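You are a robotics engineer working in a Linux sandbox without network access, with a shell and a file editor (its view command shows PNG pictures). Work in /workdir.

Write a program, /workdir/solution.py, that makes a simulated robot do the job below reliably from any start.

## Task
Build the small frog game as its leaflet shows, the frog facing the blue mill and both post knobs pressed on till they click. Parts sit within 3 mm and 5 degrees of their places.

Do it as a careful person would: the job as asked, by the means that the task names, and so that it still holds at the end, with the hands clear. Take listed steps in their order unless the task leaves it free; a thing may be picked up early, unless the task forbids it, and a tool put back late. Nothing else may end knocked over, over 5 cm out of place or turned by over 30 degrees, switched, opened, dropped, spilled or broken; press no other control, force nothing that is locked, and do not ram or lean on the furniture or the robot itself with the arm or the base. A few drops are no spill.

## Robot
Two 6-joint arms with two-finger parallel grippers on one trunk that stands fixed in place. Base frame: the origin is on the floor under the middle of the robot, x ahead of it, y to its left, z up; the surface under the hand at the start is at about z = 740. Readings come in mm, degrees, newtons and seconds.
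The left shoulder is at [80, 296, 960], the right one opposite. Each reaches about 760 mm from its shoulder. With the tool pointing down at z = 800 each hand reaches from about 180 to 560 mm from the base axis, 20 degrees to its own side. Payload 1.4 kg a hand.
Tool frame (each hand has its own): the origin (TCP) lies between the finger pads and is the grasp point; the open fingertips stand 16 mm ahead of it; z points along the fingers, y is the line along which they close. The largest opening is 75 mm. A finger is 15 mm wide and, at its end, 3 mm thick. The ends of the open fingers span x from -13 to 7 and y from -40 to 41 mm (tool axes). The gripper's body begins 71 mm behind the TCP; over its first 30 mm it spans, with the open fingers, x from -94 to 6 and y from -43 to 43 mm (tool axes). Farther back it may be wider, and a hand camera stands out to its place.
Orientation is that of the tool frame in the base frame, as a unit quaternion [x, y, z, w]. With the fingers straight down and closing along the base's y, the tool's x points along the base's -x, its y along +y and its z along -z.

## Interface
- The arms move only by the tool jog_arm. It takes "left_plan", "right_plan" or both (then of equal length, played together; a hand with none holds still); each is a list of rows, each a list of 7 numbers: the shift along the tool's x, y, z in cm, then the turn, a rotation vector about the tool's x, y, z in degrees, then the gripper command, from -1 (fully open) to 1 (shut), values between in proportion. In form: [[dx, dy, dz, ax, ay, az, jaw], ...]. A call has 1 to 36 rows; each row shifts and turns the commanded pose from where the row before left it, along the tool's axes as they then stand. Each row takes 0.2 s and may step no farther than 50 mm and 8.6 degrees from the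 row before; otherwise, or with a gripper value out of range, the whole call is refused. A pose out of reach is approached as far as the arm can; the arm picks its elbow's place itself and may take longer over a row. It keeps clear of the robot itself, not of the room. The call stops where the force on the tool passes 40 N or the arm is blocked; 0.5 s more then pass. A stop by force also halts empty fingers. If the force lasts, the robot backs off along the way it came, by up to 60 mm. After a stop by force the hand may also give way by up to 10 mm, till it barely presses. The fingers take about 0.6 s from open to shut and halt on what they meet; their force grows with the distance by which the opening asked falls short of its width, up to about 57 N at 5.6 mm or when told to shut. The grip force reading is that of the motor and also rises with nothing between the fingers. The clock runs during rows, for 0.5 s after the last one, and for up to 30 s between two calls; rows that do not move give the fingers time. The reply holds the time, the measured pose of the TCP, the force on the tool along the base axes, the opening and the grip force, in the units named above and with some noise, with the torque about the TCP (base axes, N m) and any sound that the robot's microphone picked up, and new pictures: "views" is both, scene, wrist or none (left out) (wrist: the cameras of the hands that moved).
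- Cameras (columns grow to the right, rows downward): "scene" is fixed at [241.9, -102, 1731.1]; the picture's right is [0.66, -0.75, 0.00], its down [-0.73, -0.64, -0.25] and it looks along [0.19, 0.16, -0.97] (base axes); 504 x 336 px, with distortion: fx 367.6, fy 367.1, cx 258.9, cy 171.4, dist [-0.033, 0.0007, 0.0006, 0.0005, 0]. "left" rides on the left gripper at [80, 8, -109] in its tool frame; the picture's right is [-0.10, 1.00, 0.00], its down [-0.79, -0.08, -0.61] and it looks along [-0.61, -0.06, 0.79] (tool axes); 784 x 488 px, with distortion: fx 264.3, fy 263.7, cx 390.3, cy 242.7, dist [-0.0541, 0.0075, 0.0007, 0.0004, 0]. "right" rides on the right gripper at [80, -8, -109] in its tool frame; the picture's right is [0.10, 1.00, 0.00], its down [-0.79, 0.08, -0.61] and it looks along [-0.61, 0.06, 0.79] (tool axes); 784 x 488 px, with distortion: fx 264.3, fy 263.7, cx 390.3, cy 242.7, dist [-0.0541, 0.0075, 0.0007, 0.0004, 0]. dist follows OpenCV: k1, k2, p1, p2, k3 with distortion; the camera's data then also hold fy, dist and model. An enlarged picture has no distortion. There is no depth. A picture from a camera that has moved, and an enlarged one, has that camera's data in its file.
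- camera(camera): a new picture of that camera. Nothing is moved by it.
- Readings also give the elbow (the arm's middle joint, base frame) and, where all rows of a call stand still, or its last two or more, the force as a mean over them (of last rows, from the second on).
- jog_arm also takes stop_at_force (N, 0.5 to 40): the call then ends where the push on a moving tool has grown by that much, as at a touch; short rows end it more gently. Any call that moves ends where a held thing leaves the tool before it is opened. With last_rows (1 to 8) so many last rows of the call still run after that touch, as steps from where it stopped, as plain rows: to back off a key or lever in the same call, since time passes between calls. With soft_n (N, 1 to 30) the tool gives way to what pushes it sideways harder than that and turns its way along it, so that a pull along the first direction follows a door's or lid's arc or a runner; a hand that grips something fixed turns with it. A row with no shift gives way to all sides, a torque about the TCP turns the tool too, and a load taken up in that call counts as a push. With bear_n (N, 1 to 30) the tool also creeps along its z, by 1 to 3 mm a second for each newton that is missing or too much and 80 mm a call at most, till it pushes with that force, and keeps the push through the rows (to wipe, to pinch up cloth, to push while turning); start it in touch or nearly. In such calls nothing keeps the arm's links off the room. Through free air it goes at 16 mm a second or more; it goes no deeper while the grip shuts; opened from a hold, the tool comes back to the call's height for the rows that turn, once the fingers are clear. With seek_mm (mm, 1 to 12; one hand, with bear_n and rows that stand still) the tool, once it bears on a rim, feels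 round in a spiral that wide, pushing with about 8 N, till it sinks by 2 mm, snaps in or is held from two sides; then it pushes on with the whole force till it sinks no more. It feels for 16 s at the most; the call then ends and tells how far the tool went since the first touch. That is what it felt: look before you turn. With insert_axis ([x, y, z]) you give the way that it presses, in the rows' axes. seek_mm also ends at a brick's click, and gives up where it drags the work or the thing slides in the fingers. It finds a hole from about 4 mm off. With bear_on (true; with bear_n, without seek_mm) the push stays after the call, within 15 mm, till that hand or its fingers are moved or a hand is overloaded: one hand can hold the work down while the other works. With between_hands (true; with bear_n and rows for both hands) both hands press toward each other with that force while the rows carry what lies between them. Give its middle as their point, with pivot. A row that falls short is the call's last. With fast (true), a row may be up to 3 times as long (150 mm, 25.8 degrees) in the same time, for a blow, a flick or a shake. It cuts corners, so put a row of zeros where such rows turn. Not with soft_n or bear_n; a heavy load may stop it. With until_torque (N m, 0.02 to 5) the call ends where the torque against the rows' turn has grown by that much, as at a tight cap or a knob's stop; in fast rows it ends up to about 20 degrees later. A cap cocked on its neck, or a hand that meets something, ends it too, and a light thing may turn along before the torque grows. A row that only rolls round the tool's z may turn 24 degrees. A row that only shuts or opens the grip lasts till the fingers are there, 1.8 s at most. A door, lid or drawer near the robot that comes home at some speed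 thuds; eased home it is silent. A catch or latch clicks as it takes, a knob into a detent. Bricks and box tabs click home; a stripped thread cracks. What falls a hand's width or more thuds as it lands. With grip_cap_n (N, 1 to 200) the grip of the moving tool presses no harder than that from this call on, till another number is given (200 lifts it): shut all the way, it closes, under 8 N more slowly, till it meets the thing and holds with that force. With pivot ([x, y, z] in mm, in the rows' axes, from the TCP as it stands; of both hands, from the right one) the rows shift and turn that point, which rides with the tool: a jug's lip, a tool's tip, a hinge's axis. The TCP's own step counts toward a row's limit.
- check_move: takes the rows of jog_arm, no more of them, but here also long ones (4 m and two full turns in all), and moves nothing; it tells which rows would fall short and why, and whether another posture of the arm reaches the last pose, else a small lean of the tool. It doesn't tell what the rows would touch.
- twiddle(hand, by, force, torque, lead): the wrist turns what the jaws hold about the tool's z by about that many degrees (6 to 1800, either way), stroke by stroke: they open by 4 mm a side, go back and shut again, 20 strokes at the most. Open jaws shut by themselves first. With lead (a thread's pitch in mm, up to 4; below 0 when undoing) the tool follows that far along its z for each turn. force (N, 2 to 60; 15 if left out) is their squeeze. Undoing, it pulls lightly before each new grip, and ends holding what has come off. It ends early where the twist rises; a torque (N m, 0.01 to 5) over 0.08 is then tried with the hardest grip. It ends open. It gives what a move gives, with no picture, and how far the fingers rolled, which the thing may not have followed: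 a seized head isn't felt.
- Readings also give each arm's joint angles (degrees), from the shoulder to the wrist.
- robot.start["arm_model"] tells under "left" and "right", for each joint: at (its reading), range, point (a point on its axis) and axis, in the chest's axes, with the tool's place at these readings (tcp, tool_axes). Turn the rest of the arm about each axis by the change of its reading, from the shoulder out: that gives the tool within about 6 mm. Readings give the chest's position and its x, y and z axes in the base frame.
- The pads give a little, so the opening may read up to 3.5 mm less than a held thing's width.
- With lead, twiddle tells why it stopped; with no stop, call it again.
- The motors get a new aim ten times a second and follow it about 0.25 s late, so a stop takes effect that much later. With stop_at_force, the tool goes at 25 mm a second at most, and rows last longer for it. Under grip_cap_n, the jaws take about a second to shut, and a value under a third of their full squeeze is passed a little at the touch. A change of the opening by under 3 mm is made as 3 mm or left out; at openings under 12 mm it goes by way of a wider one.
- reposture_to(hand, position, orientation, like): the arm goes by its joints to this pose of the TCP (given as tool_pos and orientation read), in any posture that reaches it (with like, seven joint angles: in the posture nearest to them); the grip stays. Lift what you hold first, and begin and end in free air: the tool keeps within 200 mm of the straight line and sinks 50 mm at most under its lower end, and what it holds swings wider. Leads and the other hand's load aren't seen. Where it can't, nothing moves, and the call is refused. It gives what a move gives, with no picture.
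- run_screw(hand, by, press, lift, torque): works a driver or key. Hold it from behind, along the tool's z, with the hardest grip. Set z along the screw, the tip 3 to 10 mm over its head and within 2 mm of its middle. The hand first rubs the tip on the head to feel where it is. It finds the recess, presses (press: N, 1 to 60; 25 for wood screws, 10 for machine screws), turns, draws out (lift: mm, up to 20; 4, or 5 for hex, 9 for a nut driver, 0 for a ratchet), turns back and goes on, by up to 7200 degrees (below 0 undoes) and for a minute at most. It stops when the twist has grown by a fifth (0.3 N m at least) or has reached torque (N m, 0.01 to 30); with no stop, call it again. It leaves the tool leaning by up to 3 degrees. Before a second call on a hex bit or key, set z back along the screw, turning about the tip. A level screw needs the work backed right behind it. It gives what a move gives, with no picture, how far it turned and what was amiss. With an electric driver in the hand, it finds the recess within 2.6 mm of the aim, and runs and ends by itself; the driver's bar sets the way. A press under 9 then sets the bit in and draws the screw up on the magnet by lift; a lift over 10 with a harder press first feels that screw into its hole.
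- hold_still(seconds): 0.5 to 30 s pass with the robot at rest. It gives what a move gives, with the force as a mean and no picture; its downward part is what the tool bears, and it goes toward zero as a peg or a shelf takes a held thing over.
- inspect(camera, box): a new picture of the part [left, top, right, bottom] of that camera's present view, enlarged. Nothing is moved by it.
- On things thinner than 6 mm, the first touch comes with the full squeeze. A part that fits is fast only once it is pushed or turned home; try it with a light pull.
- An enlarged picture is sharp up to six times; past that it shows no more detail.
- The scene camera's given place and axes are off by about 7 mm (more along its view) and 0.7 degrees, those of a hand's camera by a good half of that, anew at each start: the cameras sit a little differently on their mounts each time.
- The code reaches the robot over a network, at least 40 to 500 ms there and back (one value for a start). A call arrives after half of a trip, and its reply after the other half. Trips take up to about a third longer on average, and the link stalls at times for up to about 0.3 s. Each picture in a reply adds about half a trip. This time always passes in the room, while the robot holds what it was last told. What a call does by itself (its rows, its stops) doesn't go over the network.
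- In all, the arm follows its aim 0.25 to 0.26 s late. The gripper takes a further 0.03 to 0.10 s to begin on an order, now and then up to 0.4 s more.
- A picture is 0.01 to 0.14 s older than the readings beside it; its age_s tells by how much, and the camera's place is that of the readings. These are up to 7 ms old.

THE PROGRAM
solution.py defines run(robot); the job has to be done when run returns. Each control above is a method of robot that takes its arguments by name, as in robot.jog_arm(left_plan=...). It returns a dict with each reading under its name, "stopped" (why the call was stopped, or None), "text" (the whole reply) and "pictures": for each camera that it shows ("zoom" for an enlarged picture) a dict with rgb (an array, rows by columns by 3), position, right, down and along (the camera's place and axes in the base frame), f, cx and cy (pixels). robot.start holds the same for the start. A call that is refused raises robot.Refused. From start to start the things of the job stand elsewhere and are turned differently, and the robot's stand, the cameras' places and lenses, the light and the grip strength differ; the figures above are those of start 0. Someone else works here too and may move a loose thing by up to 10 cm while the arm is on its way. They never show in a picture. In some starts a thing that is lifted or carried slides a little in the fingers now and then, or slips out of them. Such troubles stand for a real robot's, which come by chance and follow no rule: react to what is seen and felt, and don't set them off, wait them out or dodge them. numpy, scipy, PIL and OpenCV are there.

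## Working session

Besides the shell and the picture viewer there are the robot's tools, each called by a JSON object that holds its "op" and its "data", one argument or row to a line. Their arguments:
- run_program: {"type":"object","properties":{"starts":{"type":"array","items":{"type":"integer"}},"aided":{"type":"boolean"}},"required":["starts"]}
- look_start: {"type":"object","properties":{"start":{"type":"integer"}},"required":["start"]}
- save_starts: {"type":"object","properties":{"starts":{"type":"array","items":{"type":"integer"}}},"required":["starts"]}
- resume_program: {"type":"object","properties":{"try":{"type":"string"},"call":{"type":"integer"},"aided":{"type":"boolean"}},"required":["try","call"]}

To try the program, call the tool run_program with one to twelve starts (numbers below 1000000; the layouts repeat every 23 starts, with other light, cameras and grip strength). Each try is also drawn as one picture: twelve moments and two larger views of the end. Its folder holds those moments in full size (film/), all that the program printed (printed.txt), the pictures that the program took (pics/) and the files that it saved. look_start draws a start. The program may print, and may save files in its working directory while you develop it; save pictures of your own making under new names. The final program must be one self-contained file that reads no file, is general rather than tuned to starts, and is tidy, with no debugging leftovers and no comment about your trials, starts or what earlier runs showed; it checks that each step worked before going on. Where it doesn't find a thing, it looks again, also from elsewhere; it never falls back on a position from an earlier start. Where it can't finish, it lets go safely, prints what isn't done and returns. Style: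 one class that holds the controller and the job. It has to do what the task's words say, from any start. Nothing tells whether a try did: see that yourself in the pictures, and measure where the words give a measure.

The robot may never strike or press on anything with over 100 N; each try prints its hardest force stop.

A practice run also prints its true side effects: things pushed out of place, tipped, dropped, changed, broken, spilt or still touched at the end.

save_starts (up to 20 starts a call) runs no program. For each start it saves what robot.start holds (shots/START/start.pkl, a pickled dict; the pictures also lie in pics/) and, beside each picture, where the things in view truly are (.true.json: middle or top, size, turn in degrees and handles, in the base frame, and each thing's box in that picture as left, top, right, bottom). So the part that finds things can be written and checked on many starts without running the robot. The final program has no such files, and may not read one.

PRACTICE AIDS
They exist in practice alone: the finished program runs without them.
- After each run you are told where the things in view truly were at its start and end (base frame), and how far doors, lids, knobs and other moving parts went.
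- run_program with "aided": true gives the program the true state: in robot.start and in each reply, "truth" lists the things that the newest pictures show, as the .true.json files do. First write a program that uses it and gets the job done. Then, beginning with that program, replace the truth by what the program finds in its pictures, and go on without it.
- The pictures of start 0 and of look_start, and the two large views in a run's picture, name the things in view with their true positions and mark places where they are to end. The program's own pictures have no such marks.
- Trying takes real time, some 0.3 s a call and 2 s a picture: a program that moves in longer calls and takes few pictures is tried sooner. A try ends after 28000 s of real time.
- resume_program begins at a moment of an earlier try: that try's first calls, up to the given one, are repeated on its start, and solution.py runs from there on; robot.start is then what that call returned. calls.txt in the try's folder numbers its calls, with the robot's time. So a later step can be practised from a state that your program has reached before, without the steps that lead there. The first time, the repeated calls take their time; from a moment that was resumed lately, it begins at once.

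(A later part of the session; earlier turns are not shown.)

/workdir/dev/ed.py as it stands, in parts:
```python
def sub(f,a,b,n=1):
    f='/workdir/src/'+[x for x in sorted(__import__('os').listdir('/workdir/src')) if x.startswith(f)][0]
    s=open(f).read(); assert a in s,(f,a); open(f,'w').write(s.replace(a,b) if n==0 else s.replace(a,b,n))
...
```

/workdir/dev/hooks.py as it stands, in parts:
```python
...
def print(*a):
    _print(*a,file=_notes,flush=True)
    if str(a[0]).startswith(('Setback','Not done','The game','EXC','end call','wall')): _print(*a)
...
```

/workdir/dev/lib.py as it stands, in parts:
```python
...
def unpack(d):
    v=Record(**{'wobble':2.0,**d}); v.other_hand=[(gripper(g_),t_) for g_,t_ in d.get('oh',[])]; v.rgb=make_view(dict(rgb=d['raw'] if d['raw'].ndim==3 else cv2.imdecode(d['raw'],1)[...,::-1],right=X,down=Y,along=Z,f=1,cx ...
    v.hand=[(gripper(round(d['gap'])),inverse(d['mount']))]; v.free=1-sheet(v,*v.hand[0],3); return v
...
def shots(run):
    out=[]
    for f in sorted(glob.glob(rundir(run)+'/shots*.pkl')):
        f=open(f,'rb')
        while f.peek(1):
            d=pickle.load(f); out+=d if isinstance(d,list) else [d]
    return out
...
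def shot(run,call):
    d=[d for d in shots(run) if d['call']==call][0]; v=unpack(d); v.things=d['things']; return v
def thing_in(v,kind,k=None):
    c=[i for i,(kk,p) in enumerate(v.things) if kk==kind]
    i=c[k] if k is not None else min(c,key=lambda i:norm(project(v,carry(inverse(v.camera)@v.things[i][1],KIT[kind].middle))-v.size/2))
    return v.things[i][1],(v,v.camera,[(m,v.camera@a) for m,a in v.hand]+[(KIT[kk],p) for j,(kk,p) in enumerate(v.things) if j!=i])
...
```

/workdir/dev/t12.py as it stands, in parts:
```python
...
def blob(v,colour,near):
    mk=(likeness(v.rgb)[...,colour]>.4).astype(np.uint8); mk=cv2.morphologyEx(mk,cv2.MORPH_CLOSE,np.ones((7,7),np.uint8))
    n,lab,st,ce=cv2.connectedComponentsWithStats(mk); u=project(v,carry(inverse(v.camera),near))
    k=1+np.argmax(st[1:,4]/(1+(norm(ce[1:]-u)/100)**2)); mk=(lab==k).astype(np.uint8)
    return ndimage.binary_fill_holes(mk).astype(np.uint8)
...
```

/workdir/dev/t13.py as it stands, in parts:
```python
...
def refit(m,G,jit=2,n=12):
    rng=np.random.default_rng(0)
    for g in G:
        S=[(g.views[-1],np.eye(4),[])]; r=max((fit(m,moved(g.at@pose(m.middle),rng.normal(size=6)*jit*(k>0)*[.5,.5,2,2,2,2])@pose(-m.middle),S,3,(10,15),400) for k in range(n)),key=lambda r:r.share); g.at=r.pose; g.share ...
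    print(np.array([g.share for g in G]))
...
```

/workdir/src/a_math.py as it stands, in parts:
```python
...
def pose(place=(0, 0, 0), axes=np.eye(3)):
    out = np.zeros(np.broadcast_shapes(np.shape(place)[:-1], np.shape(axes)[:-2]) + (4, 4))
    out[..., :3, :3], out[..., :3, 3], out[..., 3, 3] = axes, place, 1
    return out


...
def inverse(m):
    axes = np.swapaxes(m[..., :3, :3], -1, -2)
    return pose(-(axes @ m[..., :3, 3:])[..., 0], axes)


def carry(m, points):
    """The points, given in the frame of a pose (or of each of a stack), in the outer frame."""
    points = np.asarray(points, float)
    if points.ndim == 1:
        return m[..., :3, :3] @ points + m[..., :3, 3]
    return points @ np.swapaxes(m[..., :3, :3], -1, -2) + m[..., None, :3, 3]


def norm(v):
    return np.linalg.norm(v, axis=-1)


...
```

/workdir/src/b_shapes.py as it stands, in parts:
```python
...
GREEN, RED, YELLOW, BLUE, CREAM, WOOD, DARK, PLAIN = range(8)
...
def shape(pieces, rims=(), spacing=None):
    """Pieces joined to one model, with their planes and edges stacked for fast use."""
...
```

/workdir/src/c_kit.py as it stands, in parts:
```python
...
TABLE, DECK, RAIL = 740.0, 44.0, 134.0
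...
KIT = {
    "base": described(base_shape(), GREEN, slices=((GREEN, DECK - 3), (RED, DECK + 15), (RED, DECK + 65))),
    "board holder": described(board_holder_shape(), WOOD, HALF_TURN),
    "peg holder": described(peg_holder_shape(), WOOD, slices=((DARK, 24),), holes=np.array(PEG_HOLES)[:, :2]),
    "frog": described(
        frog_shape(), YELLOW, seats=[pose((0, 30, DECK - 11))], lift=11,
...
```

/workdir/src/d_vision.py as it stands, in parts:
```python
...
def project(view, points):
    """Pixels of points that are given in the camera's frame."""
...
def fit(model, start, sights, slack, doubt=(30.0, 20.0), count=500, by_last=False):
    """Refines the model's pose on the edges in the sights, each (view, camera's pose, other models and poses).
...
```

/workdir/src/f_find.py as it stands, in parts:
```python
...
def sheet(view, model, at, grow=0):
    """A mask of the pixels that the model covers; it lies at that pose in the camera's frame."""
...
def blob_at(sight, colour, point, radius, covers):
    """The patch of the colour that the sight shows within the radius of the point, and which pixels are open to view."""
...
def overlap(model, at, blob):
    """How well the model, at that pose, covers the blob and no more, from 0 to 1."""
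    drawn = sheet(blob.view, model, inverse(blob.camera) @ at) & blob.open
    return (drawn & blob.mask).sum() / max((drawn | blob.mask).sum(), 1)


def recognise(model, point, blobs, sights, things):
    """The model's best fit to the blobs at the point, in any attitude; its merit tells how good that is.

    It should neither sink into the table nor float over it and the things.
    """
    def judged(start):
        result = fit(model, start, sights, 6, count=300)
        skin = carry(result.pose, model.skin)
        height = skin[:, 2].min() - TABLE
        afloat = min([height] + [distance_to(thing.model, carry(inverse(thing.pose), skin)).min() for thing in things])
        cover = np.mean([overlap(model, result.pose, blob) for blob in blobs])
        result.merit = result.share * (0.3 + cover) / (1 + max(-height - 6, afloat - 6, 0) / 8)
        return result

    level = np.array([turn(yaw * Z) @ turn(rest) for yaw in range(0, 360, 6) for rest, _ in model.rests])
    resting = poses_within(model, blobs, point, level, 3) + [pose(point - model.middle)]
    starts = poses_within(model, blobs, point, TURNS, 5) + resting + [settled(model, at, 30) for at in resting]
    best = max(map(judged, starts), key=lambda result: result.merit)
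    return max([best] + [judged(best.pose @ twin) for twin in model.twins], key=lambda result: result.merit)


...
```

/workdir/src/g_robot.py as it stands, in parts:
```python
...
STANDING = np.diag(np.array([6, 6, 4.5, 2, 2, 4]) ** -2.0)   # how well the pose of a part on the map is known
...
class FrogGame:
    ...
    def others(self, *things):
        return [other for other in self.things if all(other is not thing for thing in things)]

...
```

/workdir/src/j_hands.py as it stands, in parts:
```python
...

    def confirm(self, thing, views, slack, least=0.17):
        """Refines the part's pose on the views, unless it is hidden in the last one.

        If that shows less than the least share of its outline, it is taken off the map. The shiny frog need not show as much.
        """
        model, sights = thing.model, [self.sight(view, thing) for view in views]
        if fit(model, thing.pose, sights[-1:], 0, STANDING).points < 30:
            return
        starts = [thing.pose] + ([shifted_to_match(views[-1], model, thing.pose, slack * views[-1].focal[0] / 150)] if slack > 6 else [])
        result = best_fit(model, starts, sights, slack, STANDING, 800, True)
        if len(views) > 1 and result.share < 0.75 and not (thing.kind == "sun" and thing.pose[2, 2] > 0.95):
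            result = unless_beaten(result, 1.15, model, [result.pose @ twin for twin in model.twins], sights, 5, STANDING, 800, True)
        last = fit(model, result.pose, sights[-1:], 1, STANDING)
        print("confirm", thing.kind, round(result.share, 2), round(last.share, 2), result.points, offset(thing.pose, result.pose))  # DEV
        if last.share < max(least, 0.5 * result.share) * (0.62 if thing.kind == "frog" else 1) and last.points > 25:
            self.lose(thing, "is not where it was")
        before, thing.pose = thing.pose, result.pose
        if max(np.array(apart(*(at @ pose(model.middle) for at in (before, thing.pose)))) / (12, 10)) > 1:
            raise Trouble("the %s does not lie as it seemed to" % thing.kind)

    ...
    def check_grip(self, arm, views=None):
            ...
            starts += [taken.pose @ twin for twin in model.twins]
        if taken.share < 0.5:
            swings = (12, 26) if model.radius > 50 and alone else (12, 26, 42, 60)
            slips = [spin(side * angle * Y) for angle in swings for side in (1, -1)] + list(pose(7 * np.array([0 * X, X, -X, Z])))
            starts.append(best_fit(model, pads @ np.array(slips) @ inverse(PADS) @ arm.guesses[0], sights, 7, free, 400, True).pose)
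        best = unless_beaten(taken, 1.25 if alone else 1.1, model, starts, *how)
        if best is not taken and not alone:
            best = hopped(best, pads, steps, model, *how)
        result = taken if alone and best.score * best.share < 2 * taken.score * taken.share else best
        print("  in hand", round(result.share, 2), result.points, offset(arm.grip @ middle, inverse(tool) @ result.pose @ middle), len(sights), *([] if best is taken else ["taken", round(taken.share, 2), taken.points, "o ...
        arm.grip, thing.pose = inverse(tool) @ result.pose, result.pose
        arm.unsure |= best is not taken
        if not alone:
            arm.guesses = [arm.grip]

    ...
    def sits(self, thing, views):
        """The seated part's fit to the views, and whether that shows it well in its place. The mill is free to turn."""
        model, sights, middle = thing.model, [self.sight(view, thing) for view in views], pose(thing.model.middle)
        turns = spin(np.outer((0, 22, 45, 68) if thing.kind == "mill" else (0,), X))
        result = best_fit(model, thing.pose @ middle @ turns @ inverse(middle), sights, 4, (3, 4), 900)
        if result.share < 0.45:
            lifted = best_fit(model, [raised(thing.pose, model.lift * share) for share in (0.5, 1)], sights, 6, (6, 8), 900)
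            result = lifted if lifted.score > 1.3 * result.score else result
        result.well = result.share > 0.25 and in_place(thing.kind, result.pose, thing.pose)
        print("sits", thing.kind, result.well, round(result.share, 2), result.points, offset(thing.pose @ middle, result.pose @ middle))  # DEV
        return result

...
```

```bash
cd /workdir && cat dev/lib.py dev/t91.py dev/hooks.py dev/e5.py dev/ed.py
```

```text
import sys,glob,pickle,json,time,os
os.chdir('/workdir'); sys.path.insert(0,'/workdir')
for f in sorted(glob.glob('src/*.py')):
    if not os.path.basename(f)[0]>'g': exec(compile(open(f).read(),f,'exec'))
if glob.glob('src/h*.py'): exec(compile('\n\n'.join(open(f).read() for f in sorted(glob.glob('src/[g-z]*.py'))),'robot','exec'))
np.set_printoptions(precision=2, suppress=True, linewidth=190)
def overlay(view,items,hand=[]):
    im=np.clip(view.rgb*SHADE,0,255).astype(np.uint8).copy()
    for m,at in items:
        l=visible_outline(view,m,at,[(a,b) for a,b in items if b is not at]+hand,1500); u=project(view,l.points)
        for (x,y),k in zip(u,l.kind): cv2.circle(im,(int(x*16),int(y*16)),8,[(0,255,255),(255,255,255),(255,128,255)][k],-1,cv2.LINE_AA,4)
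    return im
def tiles(ims,cols,size,name='pics/b.png'):
    ims=[cv2.resize(np.uint8(np.clip(i,0,255)),size,interpolation=cv2.INTER_AREA) for i in ims]
    while len(ims)%cols: ims.append(ims[0]*0)
    cv2.imwrite(name,np.vstack([np.hstack(ims[k:k+cols]) for k in range(0,len(ims),cols)])[...,::-1])
def load_survey(path):
    D=pickle.load(open(path+'/survey.pkl','rb')); st=pickle.load(open(path+'/log.pkl','rb'))[0]; bal={}
    for h in HANDS: bal[h]=grey_balance(make_view(st['pictures'][h]),pose(st[h+'_tool_pos'],Rotation.from_quat(st[h+'_orientation']).as_matrix()))
    def un(d):
        v=Record(**d); v.rgb=make_view(dict(st['pictures']['left'],rgb=d['rgb']),bal[d['arm']]).rgb; v.hand=[(gripper(75),inverse(d['mount']))]; v.free=1-sheet(v,*v.hand[0],3); return v
    D['views']=[un(d) for d in D['views']]; D['zooms']=[(k,un(d)) for k,d in D['zooms']]; D['start']=st; return D
PAL=np.array([(0,255,0),(255,0,0),(255,255,0),(0,0,255),(255,255,255),(110,60,20)])
def unpack(d):
    v=Record(**{'wobble':2.0,**d}); v.other_hand=[(gripper(g_),t_) for g_,t_ in d.get('oh',[])]; v.rgb=make_view(dict(rgb=d['raw'] if d['raw'].ndim==3 else cv2.imdecode(d['raw'],1)[...,::-1],right=X,down=Y,along=Z,f=1,cx=0,cy=0,position=0*Z),d['balance']).rgb
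    v.hand=[(gripper(round(d['gap'])),inverse(d['mount']))]; v.free=1-sheet(v,*v.hand[0],3); return v
def rundir(run): return f'runs/{run}' if os.path.isdir(f'runs/{run}') else glob.glob(f'runs/{run}*')[0]
@functools.lru_cache(2)
def shots(run):
    out=[]
    for f in sorted(glob.glob(rundir(run)+'/shots*.pkl')):
        f=open(f,'rb')
        while f.peek(1):
            d=pickle.load(f); out+=d if isinstance(d,list) else [d]
    return out
def log(run): return pickle.load(open(rundir(run)+'/log.pkl','rb'))
def drawn(d,things=None,label=True):
    v=unpack(d); im=overlay(v,[(KIT[k],inverse(v.camera)@p) for k,p in (d['things'] if things is None else things)],v.hand)
    if label: cv2.putText(im,str(d['call']),(8,40),0,1.3,(255,255,255),3)
    return im
def replay(run,upto=99):
    st,L=log(run); S=shots(run); g=FrogGame(Record(start=st)); V=[]
    for d in [d for d in S if d['dist'] is not None][2:upto]:
        v=unpack(d); a=v.arm=g.arms[d['arm']]; a.view=v
        if not any(w.arm is a for w in V): a.mount=d['mount']
        v.camera=g.camera(a,v.joints); V.append(v); yield g,v
def desc(p): return '(%.1f %.1f %.1f y%.1f t%.1f)'%(*p[:3,3],np.degrees(np.arctan2(p[1,0],p[0,0])),np.degrees(np.arccos(np.clip(p[2,2],-1,1))))
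def state(run,call=None):
    d=rundir(run); f=sorted(glob.glob(d+'/state_*.pkl')); f=f[-1] if call is None else d+'/state_%03d.pkl'%call
    g=FrogGame(Record(start=log(run)[0])); D=pickle.load(open(f,'rb'))
    for h,a in D.pop('arms').items(): vars(g.arms[h]).update(a)
    g.things=[Record(model=KIT[t['kind']],**t) for t in D.pop('things')]; g.base=[t for t in g.things if t.kind=='base'][0]
    for h,i in D.pop('holds',{}).items(): g.arms[h].held=g.things[i]
    vars(g).update(D)
    for a in g.arms.values(): a.lookouts=np.zeros((0,6)) if a.lookouts is None else a.lookouts
    return g
def shot(run,call):
    d=[d for d in shots(run) if d['call']==call][0]; v=unpack(d); v.things=d['things']; return v
def thing_in(v,kind,k=None):
    c=[i for i,(kk,p) in enumerate(v.things) if kk==kind]
    i=c[k] if k is not None else min(c,key=lambda i:norm(project(v,carry(inverse(v.camera)@v.things[i][1],KIT[kind].middle))-v.size/2))
    return v.things[i][1],(v,v.camera,[(m,v.camera@a) for m,a in v.hand]+[(KIT[kk],p) for j,(kk,p) in enumerate(v.things) if j!=i])
def crop(v,kind,at,size=480,draw=True,r=1.0):
    m=KIT[kind]; a=inverse(v.camera)@at; im=overlay(v,[(m,a)] if draw else [],v.hand); u=project(v,carry(a,m.corners)); c=(u.min(0)+u.max(0))/2; h=(u.max(0)-u.min(0)).max()/2*r+12
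    s=size/2/h; return cv2.warpAffine(im,np.array([[s,0,size/2-s*c[0]],[0,s,size/2-s*c[1]]]),(size,size),flags=cv2.INTER_CUBIC)

def moves(run,a,b):
    st,L=log(run); prev={}
    for i,(n,k,o,aim) in enumerate(L):
        for h in HANDS:
            if h+'_tool_pos' in o and (h+'_plan' in k or k.get('hand')==h):
                rd=pose(o[h+'_tool_pos'],Rotation.from_quat(o[h+'_orientation']).as_matrix()); j=joints_for(h,rd)
                if a<=i+1<=b: print(i+1,h[0],len(k.get(h+'_plan',[])),j,'d',j-prev.get(h,j),'aim-',joints_for(h,aim[h])-j,o[h+'_ft_force'],o['stopped'] or '')
                prev[h]=j
exec(open('dev/lib.py').read())
r='043_start151'; g=state(r,87); K=[np.array([429,320,750.]),np.array([516,334,750.])]; VV=[[],[]]
BAL={h:a.balance for h,a in FrogGame(Record(start=log(r)[0])).arms.items()}
for d in shots(r):
    if d['dist'] is None and d['call']<540:
        v=unpack(dict(d,balance=FrogGame(Record(start=log(r)[0])).arms[d['arm']].balance if 0 else BAL[d['arm']])); v.arm=g.arms[d['arm']]
        for k,V in zip(K,VV):
            if norm(project(v,carry(inverse(v.camera),k))-v.size/2)<v.size[0]/12: V.append(v)
for k,V in zip(K,VV):
    out=[]
    for i in range(0,len(V)-1):
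        if V[i+1].call-V[i].call>20: continue
        sights=[g.sight(v) for v in V[i:i+2]]; covers=[(t.model,t.pose) for t in g.things if t.model.colour_of==CREAM]
        blobs=[b for b in (blob_at(s,CREAM,k,44,covers) for s in sights) if b.mask.any()]
        res=recognise(KIT['knob'],k,blobs,sights,g.things); out.append('%d:%.2f/%.2f'%(V[i].call,res.merit,res.share))
    print(out)
import pickle, time, os, traceback
np.set_printoptions(precision=1,suppress=True,linewidth=200,legacy='1.25')
T0=time.time()
_print=print; _notes=open('notes.txt','w')
def print(*a):
    _print(*a,file=_notes,flush=True)
    if str(a[0]).startswith(('Setback','Not done','The game','EXC','end call','wall')): _print(*a)
_mv=make_view
def make_view(p,b=np.ones(3)):
    v=_mv(p,b); v.raw=cv2.imencode('.jpg',np.uint8(p['rgb'])[...,::-1],[cv2.IMWRITE_JPEG_QUALITY,90,cv2.IMWRITE_JPEG_SAMPLING_FACTOR,cv2.IMWRITE_JPEG_SAMPLING_FACTOR_444])[1]; return v
def pack(v): return {**{k:x for k,x in vars(v).items() if k not in('like','arm','hand','other_hand','rgb','free')},'oh':[(round(v.arm.other.gap),v.other_hand[0][1])],'arm':v.arm.name,'balance':v.arm.balance,'mount':inverse(v.hand[0][1]),'gap':v.gap}
class Logged:
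    def __init__(s,r): s.r=r; s.start=r.start; s.Refused=r.Refused; s.log=[]; s.g=None
    def __getattr__(s,name):
        def call(**k):
            out=getattr(s.r,name)(**k); s.log.append((name,k,{a:b for a,b in out.items() if a!='pictures'},s.g and {h:a.aim for h,a in s.g.arms.items()})); return out
        return call
def describe(p): return '(%.0f %.0f %.0f y%.0f t%.0f)'%(*p[:3,3],np.degrees(np.arctan2(p[1,0],p[0,0])),np.degrees(np.arccos(np.clip(p[2,2],-1,1))))
class Dev(FrogGame):
    shots=[]
    def view_of(s,arm,picture):
        v=FrogGame.view_of(s,arm,picture); v.gap=arm.gap
        pickle.dump(dict(pack(v),call=len(s.robot.log),things=[(t.kind,t.pose) for t in s.things],held=arm.held and arm.held.kind),open('shots%d.pkl'%(len(s.robot.log)//250),'ab')); del v.raw; return v
    def save(s):
        d={k:v for k,v in vars(s).items() if k not in('robot','reply','sightings','arms','things','base') and not callable(v)}
        d['things']=[{k:v for k,v in vars(t).items() if k!='model'} for t in s.things]
        d['arms']={h:{k:v for k,v in vars(a).items() if k not in('other','view','held')} for h,a in s.arms.items()}
        d['holds']={h:[t is a.held for t in s.things].index(True) for h,a in s.arms.items() if a.held}
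        pickle.dump(d,open('state_%03d.pkl'%len(s.robot.log),'wb'))
    def load(s,path,see=True):
        d=pickle.load(open(path,'rb'))
        for h,a in d.pop('arms').items(): vars(s.arms[h]).update(a)
        s.things=[Record(model=KIT[t['kind']],**t) for t in d.pop('things')]; s.base=[t for t in s.things if t.kind=='base'][0]
        for h,i in d.pop('holds',{}).items(): s.arms[h].held=s.things[i]
        vars(s).update(d)
        if see:
            for a in s.arms.values(): s.see(a)
    def pick(s,m):
        s.save(); T=m.start@m.grip.pose
        print('== call %d t=%.0f cpu=%.0f PICK %s %s w%.0f d%.0f sq%d c%.1f tilt %.0f from %s to %s'%(len(s.robot.log),s.reply['clock'],time.process_time(),m.thing.kind,m.arm.name,m.grip.width,m.grip.depth,m.grip.square,m.cost,np.degrees(np.arccos(-T[2,2])),describe(m.start),m.seat if m.seat is not None else describe(m.goal)))
        FrogGame.pick(s,m)
    def put(s,*a,**k):
        s.save(); print('  -- put, call',len(s.robot.log)); FrogGame.put(s,*a,**k)
    def search(s,*a):
        s.save(); print('  -- search, call',len(s.robot.log)); FrogGame.search(s,*a)
    def pull_base(s,*a):
        s.save(); print('== PULL call',len(s.robot.log),a); FrogGame.pull_base(s,*a)
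    def attempt(s,*a):
        ok=FrogGame.attempt(s,*a)
        if not ok: print('   (call %d)'%len(s.robot.log))
        return ok
    def take_stock(s,views):
        print('survey',len(views),len(s.sightings),round(s.misfit),s.base_moves,s.reply['clock']); FrogGame.take_stock(s,views); print('stock',' '.join(t.kind+describe(t.pose@pose(t.model.middle)) for t in s.things),'missing',s.missing()); s.save()
def dev_run(robot,job):
    L=Logged(robot); resume='arm_model' not in robot.start or 'scene' not in robot.start.get('pictures',{})
    if resume: L.start=pickle.load(open('/workdir/runs/%s/log.pkl'%RESUME[0],'rb'))[0]; L.log=[('',{},{},None)]*RESUME[1]
    g=L.g=Dev(L); g.resumed=resume
    if resume: g.load('/workdir/runs/%s/state_%03d.pkl'%RESUME); g.resumed=True
    try: job(g)
    except Exception as e: print("EXC",repr(e),[(f.name,f.lineno) for f in traceback.extract_tb(e.__traceback__)][2:])
    finally:
        print('end call %d t=%.0f cpu=%.0f'%(len(L.log),g.reply.get('clock',0),time.process_time()))
        print('wall %.0f mem %d'%(time.time()-T0,__import__('resource').getrusage(0).ru_maxrss//1024))
        pickle.dump((L.start,L.log),open('log.pkl','wb'))
RESUME=("029_start1",192)
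def job(g):
    if g.resumed: g.survey=lambda:None; g.take_stock=lambda v:None
    g.build()
def run(robot): dev_run(robot,job)
def sub(f,a,b,n=1):
    f='/workdir/src/'+[x for x in sorted(__import__('os').listdir('/workdir/src')) if x.startswith(f)][0]
    s=open(f).read(); assert a in s,(f,a); open(f,'w').write(s.replace(a,b) if n==0 else s.replace(a,b,n))
def redef(f,name,text):
    """replace the def/method of that name"""
    import re
    f='/workdir/src/'+[x for x in sorted(__import__('os').listdir('/workdir/src')) if x.startswith(f)][0]
    s=open(f).read(); m=re.search(r'^( *)def %s\('%name,s,re.M); ind=m.group(1)
    e=re.search(r'\n\n+(?=%s\S|\S)'%ind,s[m.start():]); end=m.start()+e.start() if e else len(s.rstrip('\n'))
    open(f,'w').write(s[:m.start()]+text.strip('\n')+s[end:] if text else s[:m.start()]+s[end:].lstrip('\n'))
```

```bash
cd /workdir && export OMP_NUM_THREADS=1 && grep -n "def sight" -A8 src/g_robot.py && awk '/call 54[0-9]/{p=1} p' runs/046_start181/notes.txt | cut -c1-170 | head -60 && cat > dev/t100.py <<'E'
exec(open('dev/lib.py').read())
r='046_start181'; m=KIT['sun']
for c in (564,566,568,572,575,578,589,597,605):
    v=shot(r,c)
    try: at,s=thing_in(v,'sun')
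    except Exception as e: print(c,'none'); continue
    covers=[(KIT[k],p) for k,p in v.things if KIT[k].colour_of==YELLOW and k!='sun']
    r0=fit(m,at,[s],5,(5,5),800); at=r0.pose
    b=blob_at(s,YELLOW,carry(at,m.middle),44,covers)
    R=[r0]+[fit(m,at@t,[s],5,(5,5),800) for t in m.twins]
    print(c,v.dist is None,'score',[round(x.score) for x in R]); print('   share',np.array([x.share for x in R])); print('   cover',np.array([overlap(m,x.pose,b) for x in R]))
E
python3 dev/t100.py
```

```text
288:    def sight(self, view, *but):
289-        """The view, its camera's pose and all that may hide something in it."""
290-        others = [(model, view.camera @ at) for model, at in view.hand]
291-        return view, view.camera, others + view.other_hand + [(thing.model, thing.pose) for thing in self.others(*but)]
292-
293-    def calibrate_mount(self, arm):
294-        """Finds the camera's place on the hand from the open fingers' outline."""
295-        self.see(arm)
296-        model = shape(fingers(arm.gap, FINGER[:3]))
--
370:    def sighted(self, arm):
371-        """On how many sightings of the base the arm's calibration rests."""
372-        return sum(sighting.hand == arm.name for sighting in self.sightings)
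373-
374-    def find_base(self, view):
375-        """The base's pose as this view has it, or None. Where it is not expected, it has to show far better."""
376-        def expected(result):
377-            return self.sighted(view.arm) > 3 and max(np.array(apart(result.pose, self.base.pose)) / (MOVED, 20)) < 1
378-
   (call 546)
  -- search, call 546
spot sun 0.56 [ 474. -301.  745.]
== call 560 t=1079 cpu=360 PICK sun right w40 d12 sq1 c7.0 tilt 8 from (470 -275 746 y8 t88) to 0
confirm sun 0.61 0.62 251 [-0.6  0.5 -0.4  0.2 -0.3 -0.5]
confirm sun 0.6 0.58 506 [ 1.3 -0.1 -0.1  0.2 -0.5 -0.1]
confirm sun 0.59 0.57 751 [ 0.4 -0.2  0.   0.3 -0.3 -0.5]
gripped sun 40.0 38.2 1.3
  in hand 0.27 447 [-1.5 -1.2 -0.5  0.1  0.1 -3.1] 1 taken 0.27 447 other 0.49 279 [-10.6   3.4  -1.7 -20.2   1.2 118.5]
  -- put, call 572
  in hand 0.23 442 [-0.1  0.2 -0.3  0.2 -0.5  3.1] 1 taken 0.23 442 other 0.29 442 [-3.7  0.2  2.9  0.3  6.9  0.3]
watch 0.08 [ 439.4  246.4 1148.5]
  in hand 0.23 445 [ 0.   0.2 -0.2 -0.   0.2  0.5] 1 taken 0.23 445 other 0.29 433 [-3.6  0.2  2.9  0.4  7.2  0.5]
hover sun [ 1.1  0.1 17.9  0.   0.4  0.1] 1.22
entered [-0.9  0.3 -0.5 -0.1  0.4  0.1] [1.0, -0.1, 1.1]
lowered [ 0.   0.  -2.3 -0.1 -0.2  0.1] [-0.2, -0.9, 0.4]
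sits sun True 0.53 304 [-0.5  0.3 -2.3 -0.3  0.5 -0. ]
sits side board True 0.75 285 [-0.1 -0.2  0.2  0.5  0.2  0.2]
sits side board True 0.56 273 [-0.2 -0.   0.3  0.1  0.2  0.1]
sits bridge True 0.68 693 [ 0.   1.1 -0.6 -0.1  0.1  0.2]
sits mill True 0.74 756 [ 0.4 -0.4 -1.1  2.2 75.2  0.2]
sits bridge True 0.69 478 [-0.4 -0.  -1.  -0.4 -0.2  0.1]
sits frog True 0.46 1114 [ 0.5  0.9 -1.4  0.5  0.4  0. ]
sits sun True 0.63 547 [-0.8  0.2 -2.4 -0.4  0.5  0.6]
The game is built.
end call 606 t=1161 cpu=381
wall 1742 mem 539
564 True score [160, 153, 142, 117, 108, 134, 143, 167, 141, 125, 127, 141]
   share [0.6  0.52 0.36 0.33 0.34 0.4  0.43 0.53 0.44 0.38 0.51 0.54]
   cover [0.83 0.81 0.74 0.74 0.75 0.75 0.78 0.88 0.82 0.76 0.77 0.82]
566 True score [150, 137, 127, 111, 110, 112, 124, 147, 130, 98, 117, 140]
   share [0.58 0.47 0.35 0.31 0.34 0.35 0.39 0.48 0.41 0.29 0.48 0.58]
   cover [0.83 0.81 0.73 0.73 0.74 0.75 0.78 0.87 0.81 0.75 0.77 0.82]
568 True score [144, 139, 127, 111, 110, 114, 126, 152, 138, 89, 119, 137]
   share [0.57 0.49 0.37 0.32 0.38 0.36 0.4  0.5  0.44 0.27 0.49 0.57]
   cover [0.82 0.81 0.72 0.72 0.75 0.74 0.77 0.86 0.81 0.75 0.76 0.81]
572 True score [107, 110, 103, 107, 122, 115, 110, 120, 122, 114, 108, 100]
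   share [0.27 0.28 0.28 0.32 0.47 0.45 0.34 0.38 0.51 0.47 0.35 0.28]
   cover [0.74 0.75 0.74 0.75 0.81 0.8  0.78 0.87 0.88 0.84 0.76 0.74]
575 True score [82, 96, 90, 114, 99, 93, 95, 126, 128, 128, 87, 105]
   share [0.2  0.24 0.27 0.37 0.42 0.37 0.31 0.42 0.53 0.53 0.3  0.3 ]
   cover [0.73 0.75 0.76 0.8  0.85 0.81 0.81 0.87 0.86 0.87 0.78 0.76]
578 True score [81, 92, 80, 99, 97, 73, 77, 106, 120, 117, 97, 101]
   share [0.21 0.22 0.21 0.31 0.4  0.28 0.24 0.35 0.47 0.49 0.33 0.3 ]
   cover [0.72 0.75 0.76 0.79 0.84 0.81 0.8  0.87 0.87 0.87 0.79 0.75]
589 True score [139, 145, 148, 107, 74, 103, 99, 130, 141, 111, 107, 93]
   share [0.5  0.5  0.41 0.29 0.24 0.31 0.3  0.42 0.43 0.33 0.32 0.32]
   cover [0.82 0.81 0.73 0.72 0.75 0.74 0.76 0.82 0.84 0.75 0.76 0.78]
597 True score [137, 138, 135, 128, 140, 139, 169, 193, 176, 156, 140, 142]
   share [0.58 0.53 0.38 0.36 0.36 0.36 0.38 0.44 0.54 0.47 0.45 0.52]
   cover [0.81 0.81 0.78 0.74 0.73 0.74 0.78 0.87 0.94 0.85 0.78 0.79]
605 True score [161, 165, 111, 138, 181, 177, 161, 169, 203, 173, 168, 151]
   share [0.64 0.56 0.28 0.36 0.44 0.4  0.4  0.44 0.52 0.46 0.5  0.54]
   cover [0.76 0.71 0.7  0.68 0.71 0.74 0.77 0.92 0.93 0.8  0.76 0.77]
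```

```bash
cd /workdir && export OMP_NUM_THREADS=1 && cat > dev/t101.py <<'E'
exec(open('dev/lib.py').read())
def stray(model, at, blob):
    drawn = sheet(blob.view, model, inverse(blob.camera) @ at, round(1.5 * blob.scale))
    return (blob.mask > drawn).sum() / blob.scale ** 2
for path in sys.argv[1:]:
    r=os.path.basename(path); n=0; out=[]
    for d in shots(r):
        if d['dist'] is not None or not d['things']: continue
        cam=d['camera']; vv=Record(**d)
        c=[(norm(project(vv,carry(inverse(cam)@p,KIT[k].middle))-vv.size/2)/vv.size[0],k) for k,p in d['things']]
        e,k=min(c)
        if k not in('sun','bridge') or e>0.06: continue
        v=unpack(d); v.things=d['things']; at,s=thing_in(v,k); m=KIT[k]
        covers=[(shape([q]),p) for kk,p in v.things if p is not at for q in KIT[kk].pieces if q.colour==YELLOW and kk=='base']+[(KIT[kk],p) for kk,p in v.things if p is not at and KIT[kk].colour_of==YELLOW]
        r0=fit(m,at,[s],6,(5,5),500); b=blob_at(s,YELLOW,carry(r0.pose,m.middle),44,covers); n+=1
        st=stray(m,r0.pose,b)
        if st>25:
            R=[fit(m,r0.pose@t,[s],5,(5,5),500) for t in m.twins]; w=max(R,key=lambda x:overlap(m,x.pose,b))
            print(r,d['call'],k,d['held'],'stray %.0f cover %.2f share %.2f score %.0f | twin %d stray %.0f cover %.2f share %.2f score %.0f'%(st,overlap(m,r0.pose,b),r0.share,r0.score,[x is w for x in R].index(True),stray(m,w.pose,b),overlap(m,w.pose,b),w.share,w.score),'<<<' if overlap(m,w.pose,b)>overlap(m,r0.pose,b) else '',flush=True)
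    print(r,'views',n)
E
(python3 dev/t101.py runs/046_* > /tmp/a.txt 2>&1 &  python3 dev/t101.py runs/043_* > /tmp/b.txt 2>&1; wait); cat /tmp/a.txt /tmp/b.txt | grep -c stray; cat /tmp/a.txt /tmp/b.txt | grep -E "<<<|views|Error" | cut -c5-
```

```text
78
start172 624 sun None stray 1125 cover 0.10 share 0.03 score 7 | twin 9 stray 955 cover 0.20 share 0.05 score 11 <<<
start172 views 39
start174 views 27
start175 322 bridge bridge stray 374 cover 0.55 share 0.70 score 107 | twin 2 stray 374 cover 0.55 share 0.36 score 88 <<<
start175 views 28
start176 views 36
start177 209 bridge bridge stray 715 cover 0.54 share 0.40 score 131 | twin 0 stray 542 cover 0.62 share 0.24 score 81 <<<
start177 views 39
start179 views 1
start181 546 sun None stray 1239 cover 0.03 share 0.07 score 16 | twin 8 stray 1197 cover 0.05 share 0.05 score 13 <<<
start181 564 sun None stray 108 cover 0.83 share 0.61 score 103 | twin 6 stray 23 cover 0.87 share 0.53 score 104 <<<
start181 566 sun None stray 100 cover 0.83 share 0.59 score 95 | twin 6 stray 17 cover 0.87 share 0.49 score 94 <<<
start181 568 sun None stray 100 cover 0.82 share 0.60 score 94 | twin 6 stray 13 cover 0.87 share 0.50 score 96 <<<
start181 572 sun sun stray 104 cover 0.74 share 0.28 score 69 | twin 7 stray 40 cover 0.87 share 0.51 score 76 <<<
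start181 575 sun sun stray 42 cover 0.73 share 0.25 score 62 | twin 6 stray 2 cover 0.87 share 0.40 score 75 <<<
start181 578 sun sun stray 50 cover 0.74 share 0.16 score 39 | twin 7 stray 23 cover 0.87 share 0.48 score 75 <<<
start181 589 sun None stray 84 cover 0.82 share 0.51 score 87 | twin 7 stray 16 cover 0.84 share 0.43 score 88 <<<
start181 597 sun None stray 92 cover 0.81 share 0.58 score 87 | twin 7 stray 16 cover 0.94 share 0.55 score 112 <<<
start181 605 sun None stray 135 cover 0.76 share 0.66 score 103 | twin 7 stray 2 cover 0.93 share 0.53 score 129 <<<
start181 views 39
start183 181 bridge None stray 568 cover 0.18 share 0.19 score 48 | twin 0 stray 588 cover 0.18 share 0.18 score 56 <<<
start183 691 sun None stray 34 cover 0.76 share 0.36 score 62 | twin 10 stray 0 cover 0.94 share 0.74 score 131 <<<
start183 693 sun None stray 125 cover 0.58 share 0.13 score 24 | twin 1 stray 44 cover 0.67 share 0.09 score 20 <<<
start183 697 sun None stray 152 cover 0.61 share 0.08 score 13 | twin 2 stray 28 cover 0.72 share 0.08 score 19 <<<
start183 views 53
start138 views 46
start140 views 58
start146 365 bridge None stray 247 cover 0.26 share 0.08 score 22 | twin 2 stray 140 cover 0.34 share 0.20 score 69 <<<
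start146 434 bridge None stray 401 cover 0.16 share 0.12 score 25 | twin 2 stray 403 cover 0.16 share 0.18 score 49 <<<
start146 520 bridge None stray 361 cover 0.14 share 0.09 score 22 | twin 0 stray 378 cover 0.16 share 0.17 score 62 <<<
start146 579 bridge bridge stray 478 cover 0.30 share 0.05 score 17 | twin 0 stray 360 cover 0.38 share 0.06 score 20 <<<
start146 views 84
start151 1064 bridge None stray 120 cover 0.55 share 0.72 score 166 | twin 0 stray 100 cover 0.56 share 0.37 score 71 <<<
start151 views 27
start152 views 1
start156 283 bridge None stray 595 cover 0.28 share 0.27 score 85 | twin 0 stray 595 cover 0.29 share 0.29 score 77 <<<
start156 285 bridge None stray 594 cover 0.26 share 0.30 score 83 | twin 2 stray 600 cover 0.26 share 0.21 score 63 <<<
start156 287 bridge None stray 590 cover 0.26 share 0.28 score 75 | twin 2 stray 594 cover 0.26 share 0.19 score 57 <<<
start156 views 34
start158 views 30
start159 views 42
```

```bash
cd /workdir && export OMP_NUM_THREADS=1 && python3 - <<'E'
exec(open('/workdir/dev/ed.py').read())
sub('f','''def recognise(model, point, blobs, sights, things):''','''def spill(model, at, blob):
    """The area, in square mm, of the blob that lies clear outside the model at that pose."""
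    drawn = sheet(blob.view, model, inverse(blob.camera) @ at, round(1.5 * blob.scale))
    return (blob.mask > drawn).sum() / blob.scale ** 2


def right_twin(model, result, blobs, refit):
    """The result, or else a twin of it, refitted, that covers the blobs better and leaves far less of them outside."""
    def mean(measure, result):
        return np.mean([measure(model, result.pose, blob) for blob in blobs])

    outside = mean(spill, result)
    best = max([result] + [refit(result.pose @ twin) for twin in model.twins if outside > 25], key=lambda twin: mean(overlap, twin))
    return best if mean(overlap, best) > 0.72 and mean(spill, best) < 0.5 * outside else result


def recognise(model, point, blobs, sights, things):''')
sub('f','''    It should neither sink into the table nor float over it and the things.''','''    It should neither sink into the table and the things nor float over them.''')
sub('f','''result.merit = result.share * (0.3 + cover) / (1 + max(-height - 6, afloat - 6, 0) / 8)''','''result.merit = result.share * (0.3 + cover) / (1 + max(abs(afloat) - 6, 0) / 8)''')
sub('f','''        height = skin[:, 2].min() - TABLE
        afloat = min([height] + [''','''        afloat = min([skin[:, 2].min() - TABLE] + [''')
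sub('f','''    return max([best] + [judged(best.pose @ twin) for twin in model.twins], key=lambda result: result.merit)''','''    best = max([best] + [judged(best.pose @ twin) for twin in model.twins], key=lambda result: result.merit)
    return right_twin(model, best, blobs, judged)''')
sub('j','''    def confirm(self, thing, views, slack, least=0.17):''','''    def turned_right(self, thing, result, sights, doubt=(4, 10)):
        """The part's fit to the sights, or that of a twin if its colour shows that it is turned another way."""
        model = thing.model
        if not model.twins:
            return result
        covers = [(shape([piece]), other.pose) for other in self.others(thing) for piece in other.model.pieces if piece.colour == model.colour_of]
        blobs = [blob_at(sight, model.colour_of, carry(result.pose, model.middle), 44, covers) for sight in sights]
        return right_twin(model, result, blobs, lambda start: fit(model, start, sights, 5, doubt, 800, True))

    def confirm(self, thing, views, slack, least=0.17):''')
sub('j','''        last = fit(model, result.pose, sights[-1:], 1, STANDING)
''','''        result = self.turned_right(thing, result, sights[-1:])
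        last = fit(model, result.pose, sights[-1:], 1, STANDING)
''')
sub('j','''        result = taken if alone and best.score * best.share < 2 * taken.score * taken.share else best
''','''        likely = taken if alone and best.score * best.share < 2 * taken.score * taken.share else best
        result = self.turned_right(thing, likely, sights, free)
''')
sub('j','''        arm.unsure |= best is not taken
        if not alone:''','''        arm.unsure |= best is not taken or result is not taken
        if not alone or result is not likely:''')
sub('j','''        result.well = result.share > 0.25''','''        result = self.turned_right(thing, result, sights)
        result.well = result.share > 0.25''')
E
grep -n "STANDING =" src/*.py; grep -n "def distance_to" -A14 src/b_shapes.py; grep -n "^def shape" -A28 src/b_shapes.py
```

```text
src/g_robot.py:6:STANDING = np.diag(np.array([6, 6, 4.5, 2, 2, 4]) ** -2.0)   # how well the pose of a part on the map is known
104:def distance_to(model, points):
105-    """Distance of points, given in the model's frame, from its surface; below 0 inside."""
106-    if model.field is None:
107-        cell, low = max(1.0, model.radius / 75), model.low - 12
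108-        grid = np.moveaxis(np.indices(np.ceil((model.high + 12 - low) / cell).astype(int) + 1, np.float32), 0, -1) * cell + low
109-        values = np.full(grid.shape[:3], 12.0, np.float32)
110-        for piece in model.pieces:
111-            near = tuple(map(slice, ((piece.points.min(0) - model.low) / cell).astype(int),
112-                             ((piece.points.max(0) + 12 - low) / cell).astype(int) + 2))
113-            values[near] = np.minimum(values[near], [depth_in([piece], layer) for layer in grid[near]])
114-        far = (ndimage.distance_transform_edt(values > cell / 2) - 0.6) * cell
115-        model.field = Record(low=low, cell=cell, values=np.where(values > cell, np.maximum(values, far), values))
116-    field = model.field
117-    cells = (points - field.low) / field.cell
118-    inside = np.clip(cells, 0, np.array(field.values.shape) - 1)
66:def shape(pieces, rims=(), spacing=None):
67-    """Pieces joined to one model, with their planes and edges stacked for fast use."""
68-    drawn = [*pieces, *rims]
69-    counts = [len(p.ends) for p in drawn]
70-    corners = np.vstack([p.points for p in pieces])
71-    low, high = corners.min(0), corners.max(0)
72-    return Record(pieces=pieces, rims=rims, corners=corners[ConvexHull(corners).vertices], low=low, high=high, middle=(low + high) / 2,
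73-                  radius=norm(corners - (low + high) / 2).max(),
74-                  ends=np.vstack([p.ends for p in drawn]), sides=np.vstack([p.sides for p in drawn]),
75-                  colour=np.repeat([p.colour for p in drawn], counts), fillet=np.repeat([p.fillet for p in drawn], counts),
76-                  hole=np.repeat(np.arange(len(drawn)) >= len(pieces), counts),
77-                  balls=np.array([(*p.points.mean(0), norm(p.points - p.points.mean(0)).max()) for p in pieces]),
78-                  field=None, skin=skin_of(pieces, spacing) if spacing else None)
79-
80-
81-def together(models):
82-    """Models, each with its pose, joined to one."""
83-    return shape([convex(carry(at, p.points), p.colour, p.fillet) for model, at in models for p in model.pieces],
84-                 [Record(**{**vars(r), "ends": carry(at, r.ends), "sides": r.sides @ at[:3, :3].T}) for model, at in models for r in model.rims])
85-
86-
87-def depth_in(pieces, points):
88-    """How far the points lie outside the nearest piece, by its planes; below 0 inside."""
89-    return np.min([(points @ p.planes[:, :3].T + p.planes[:, 3]).max(-1) for p in pieces], 0)
90-
91-
92-def skin_of(pieces, spacing):
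93-    """Points spread over the pieces' outer surface, about so far apart, with their corners."""
94-    points = [p.points for p in pieces]
```

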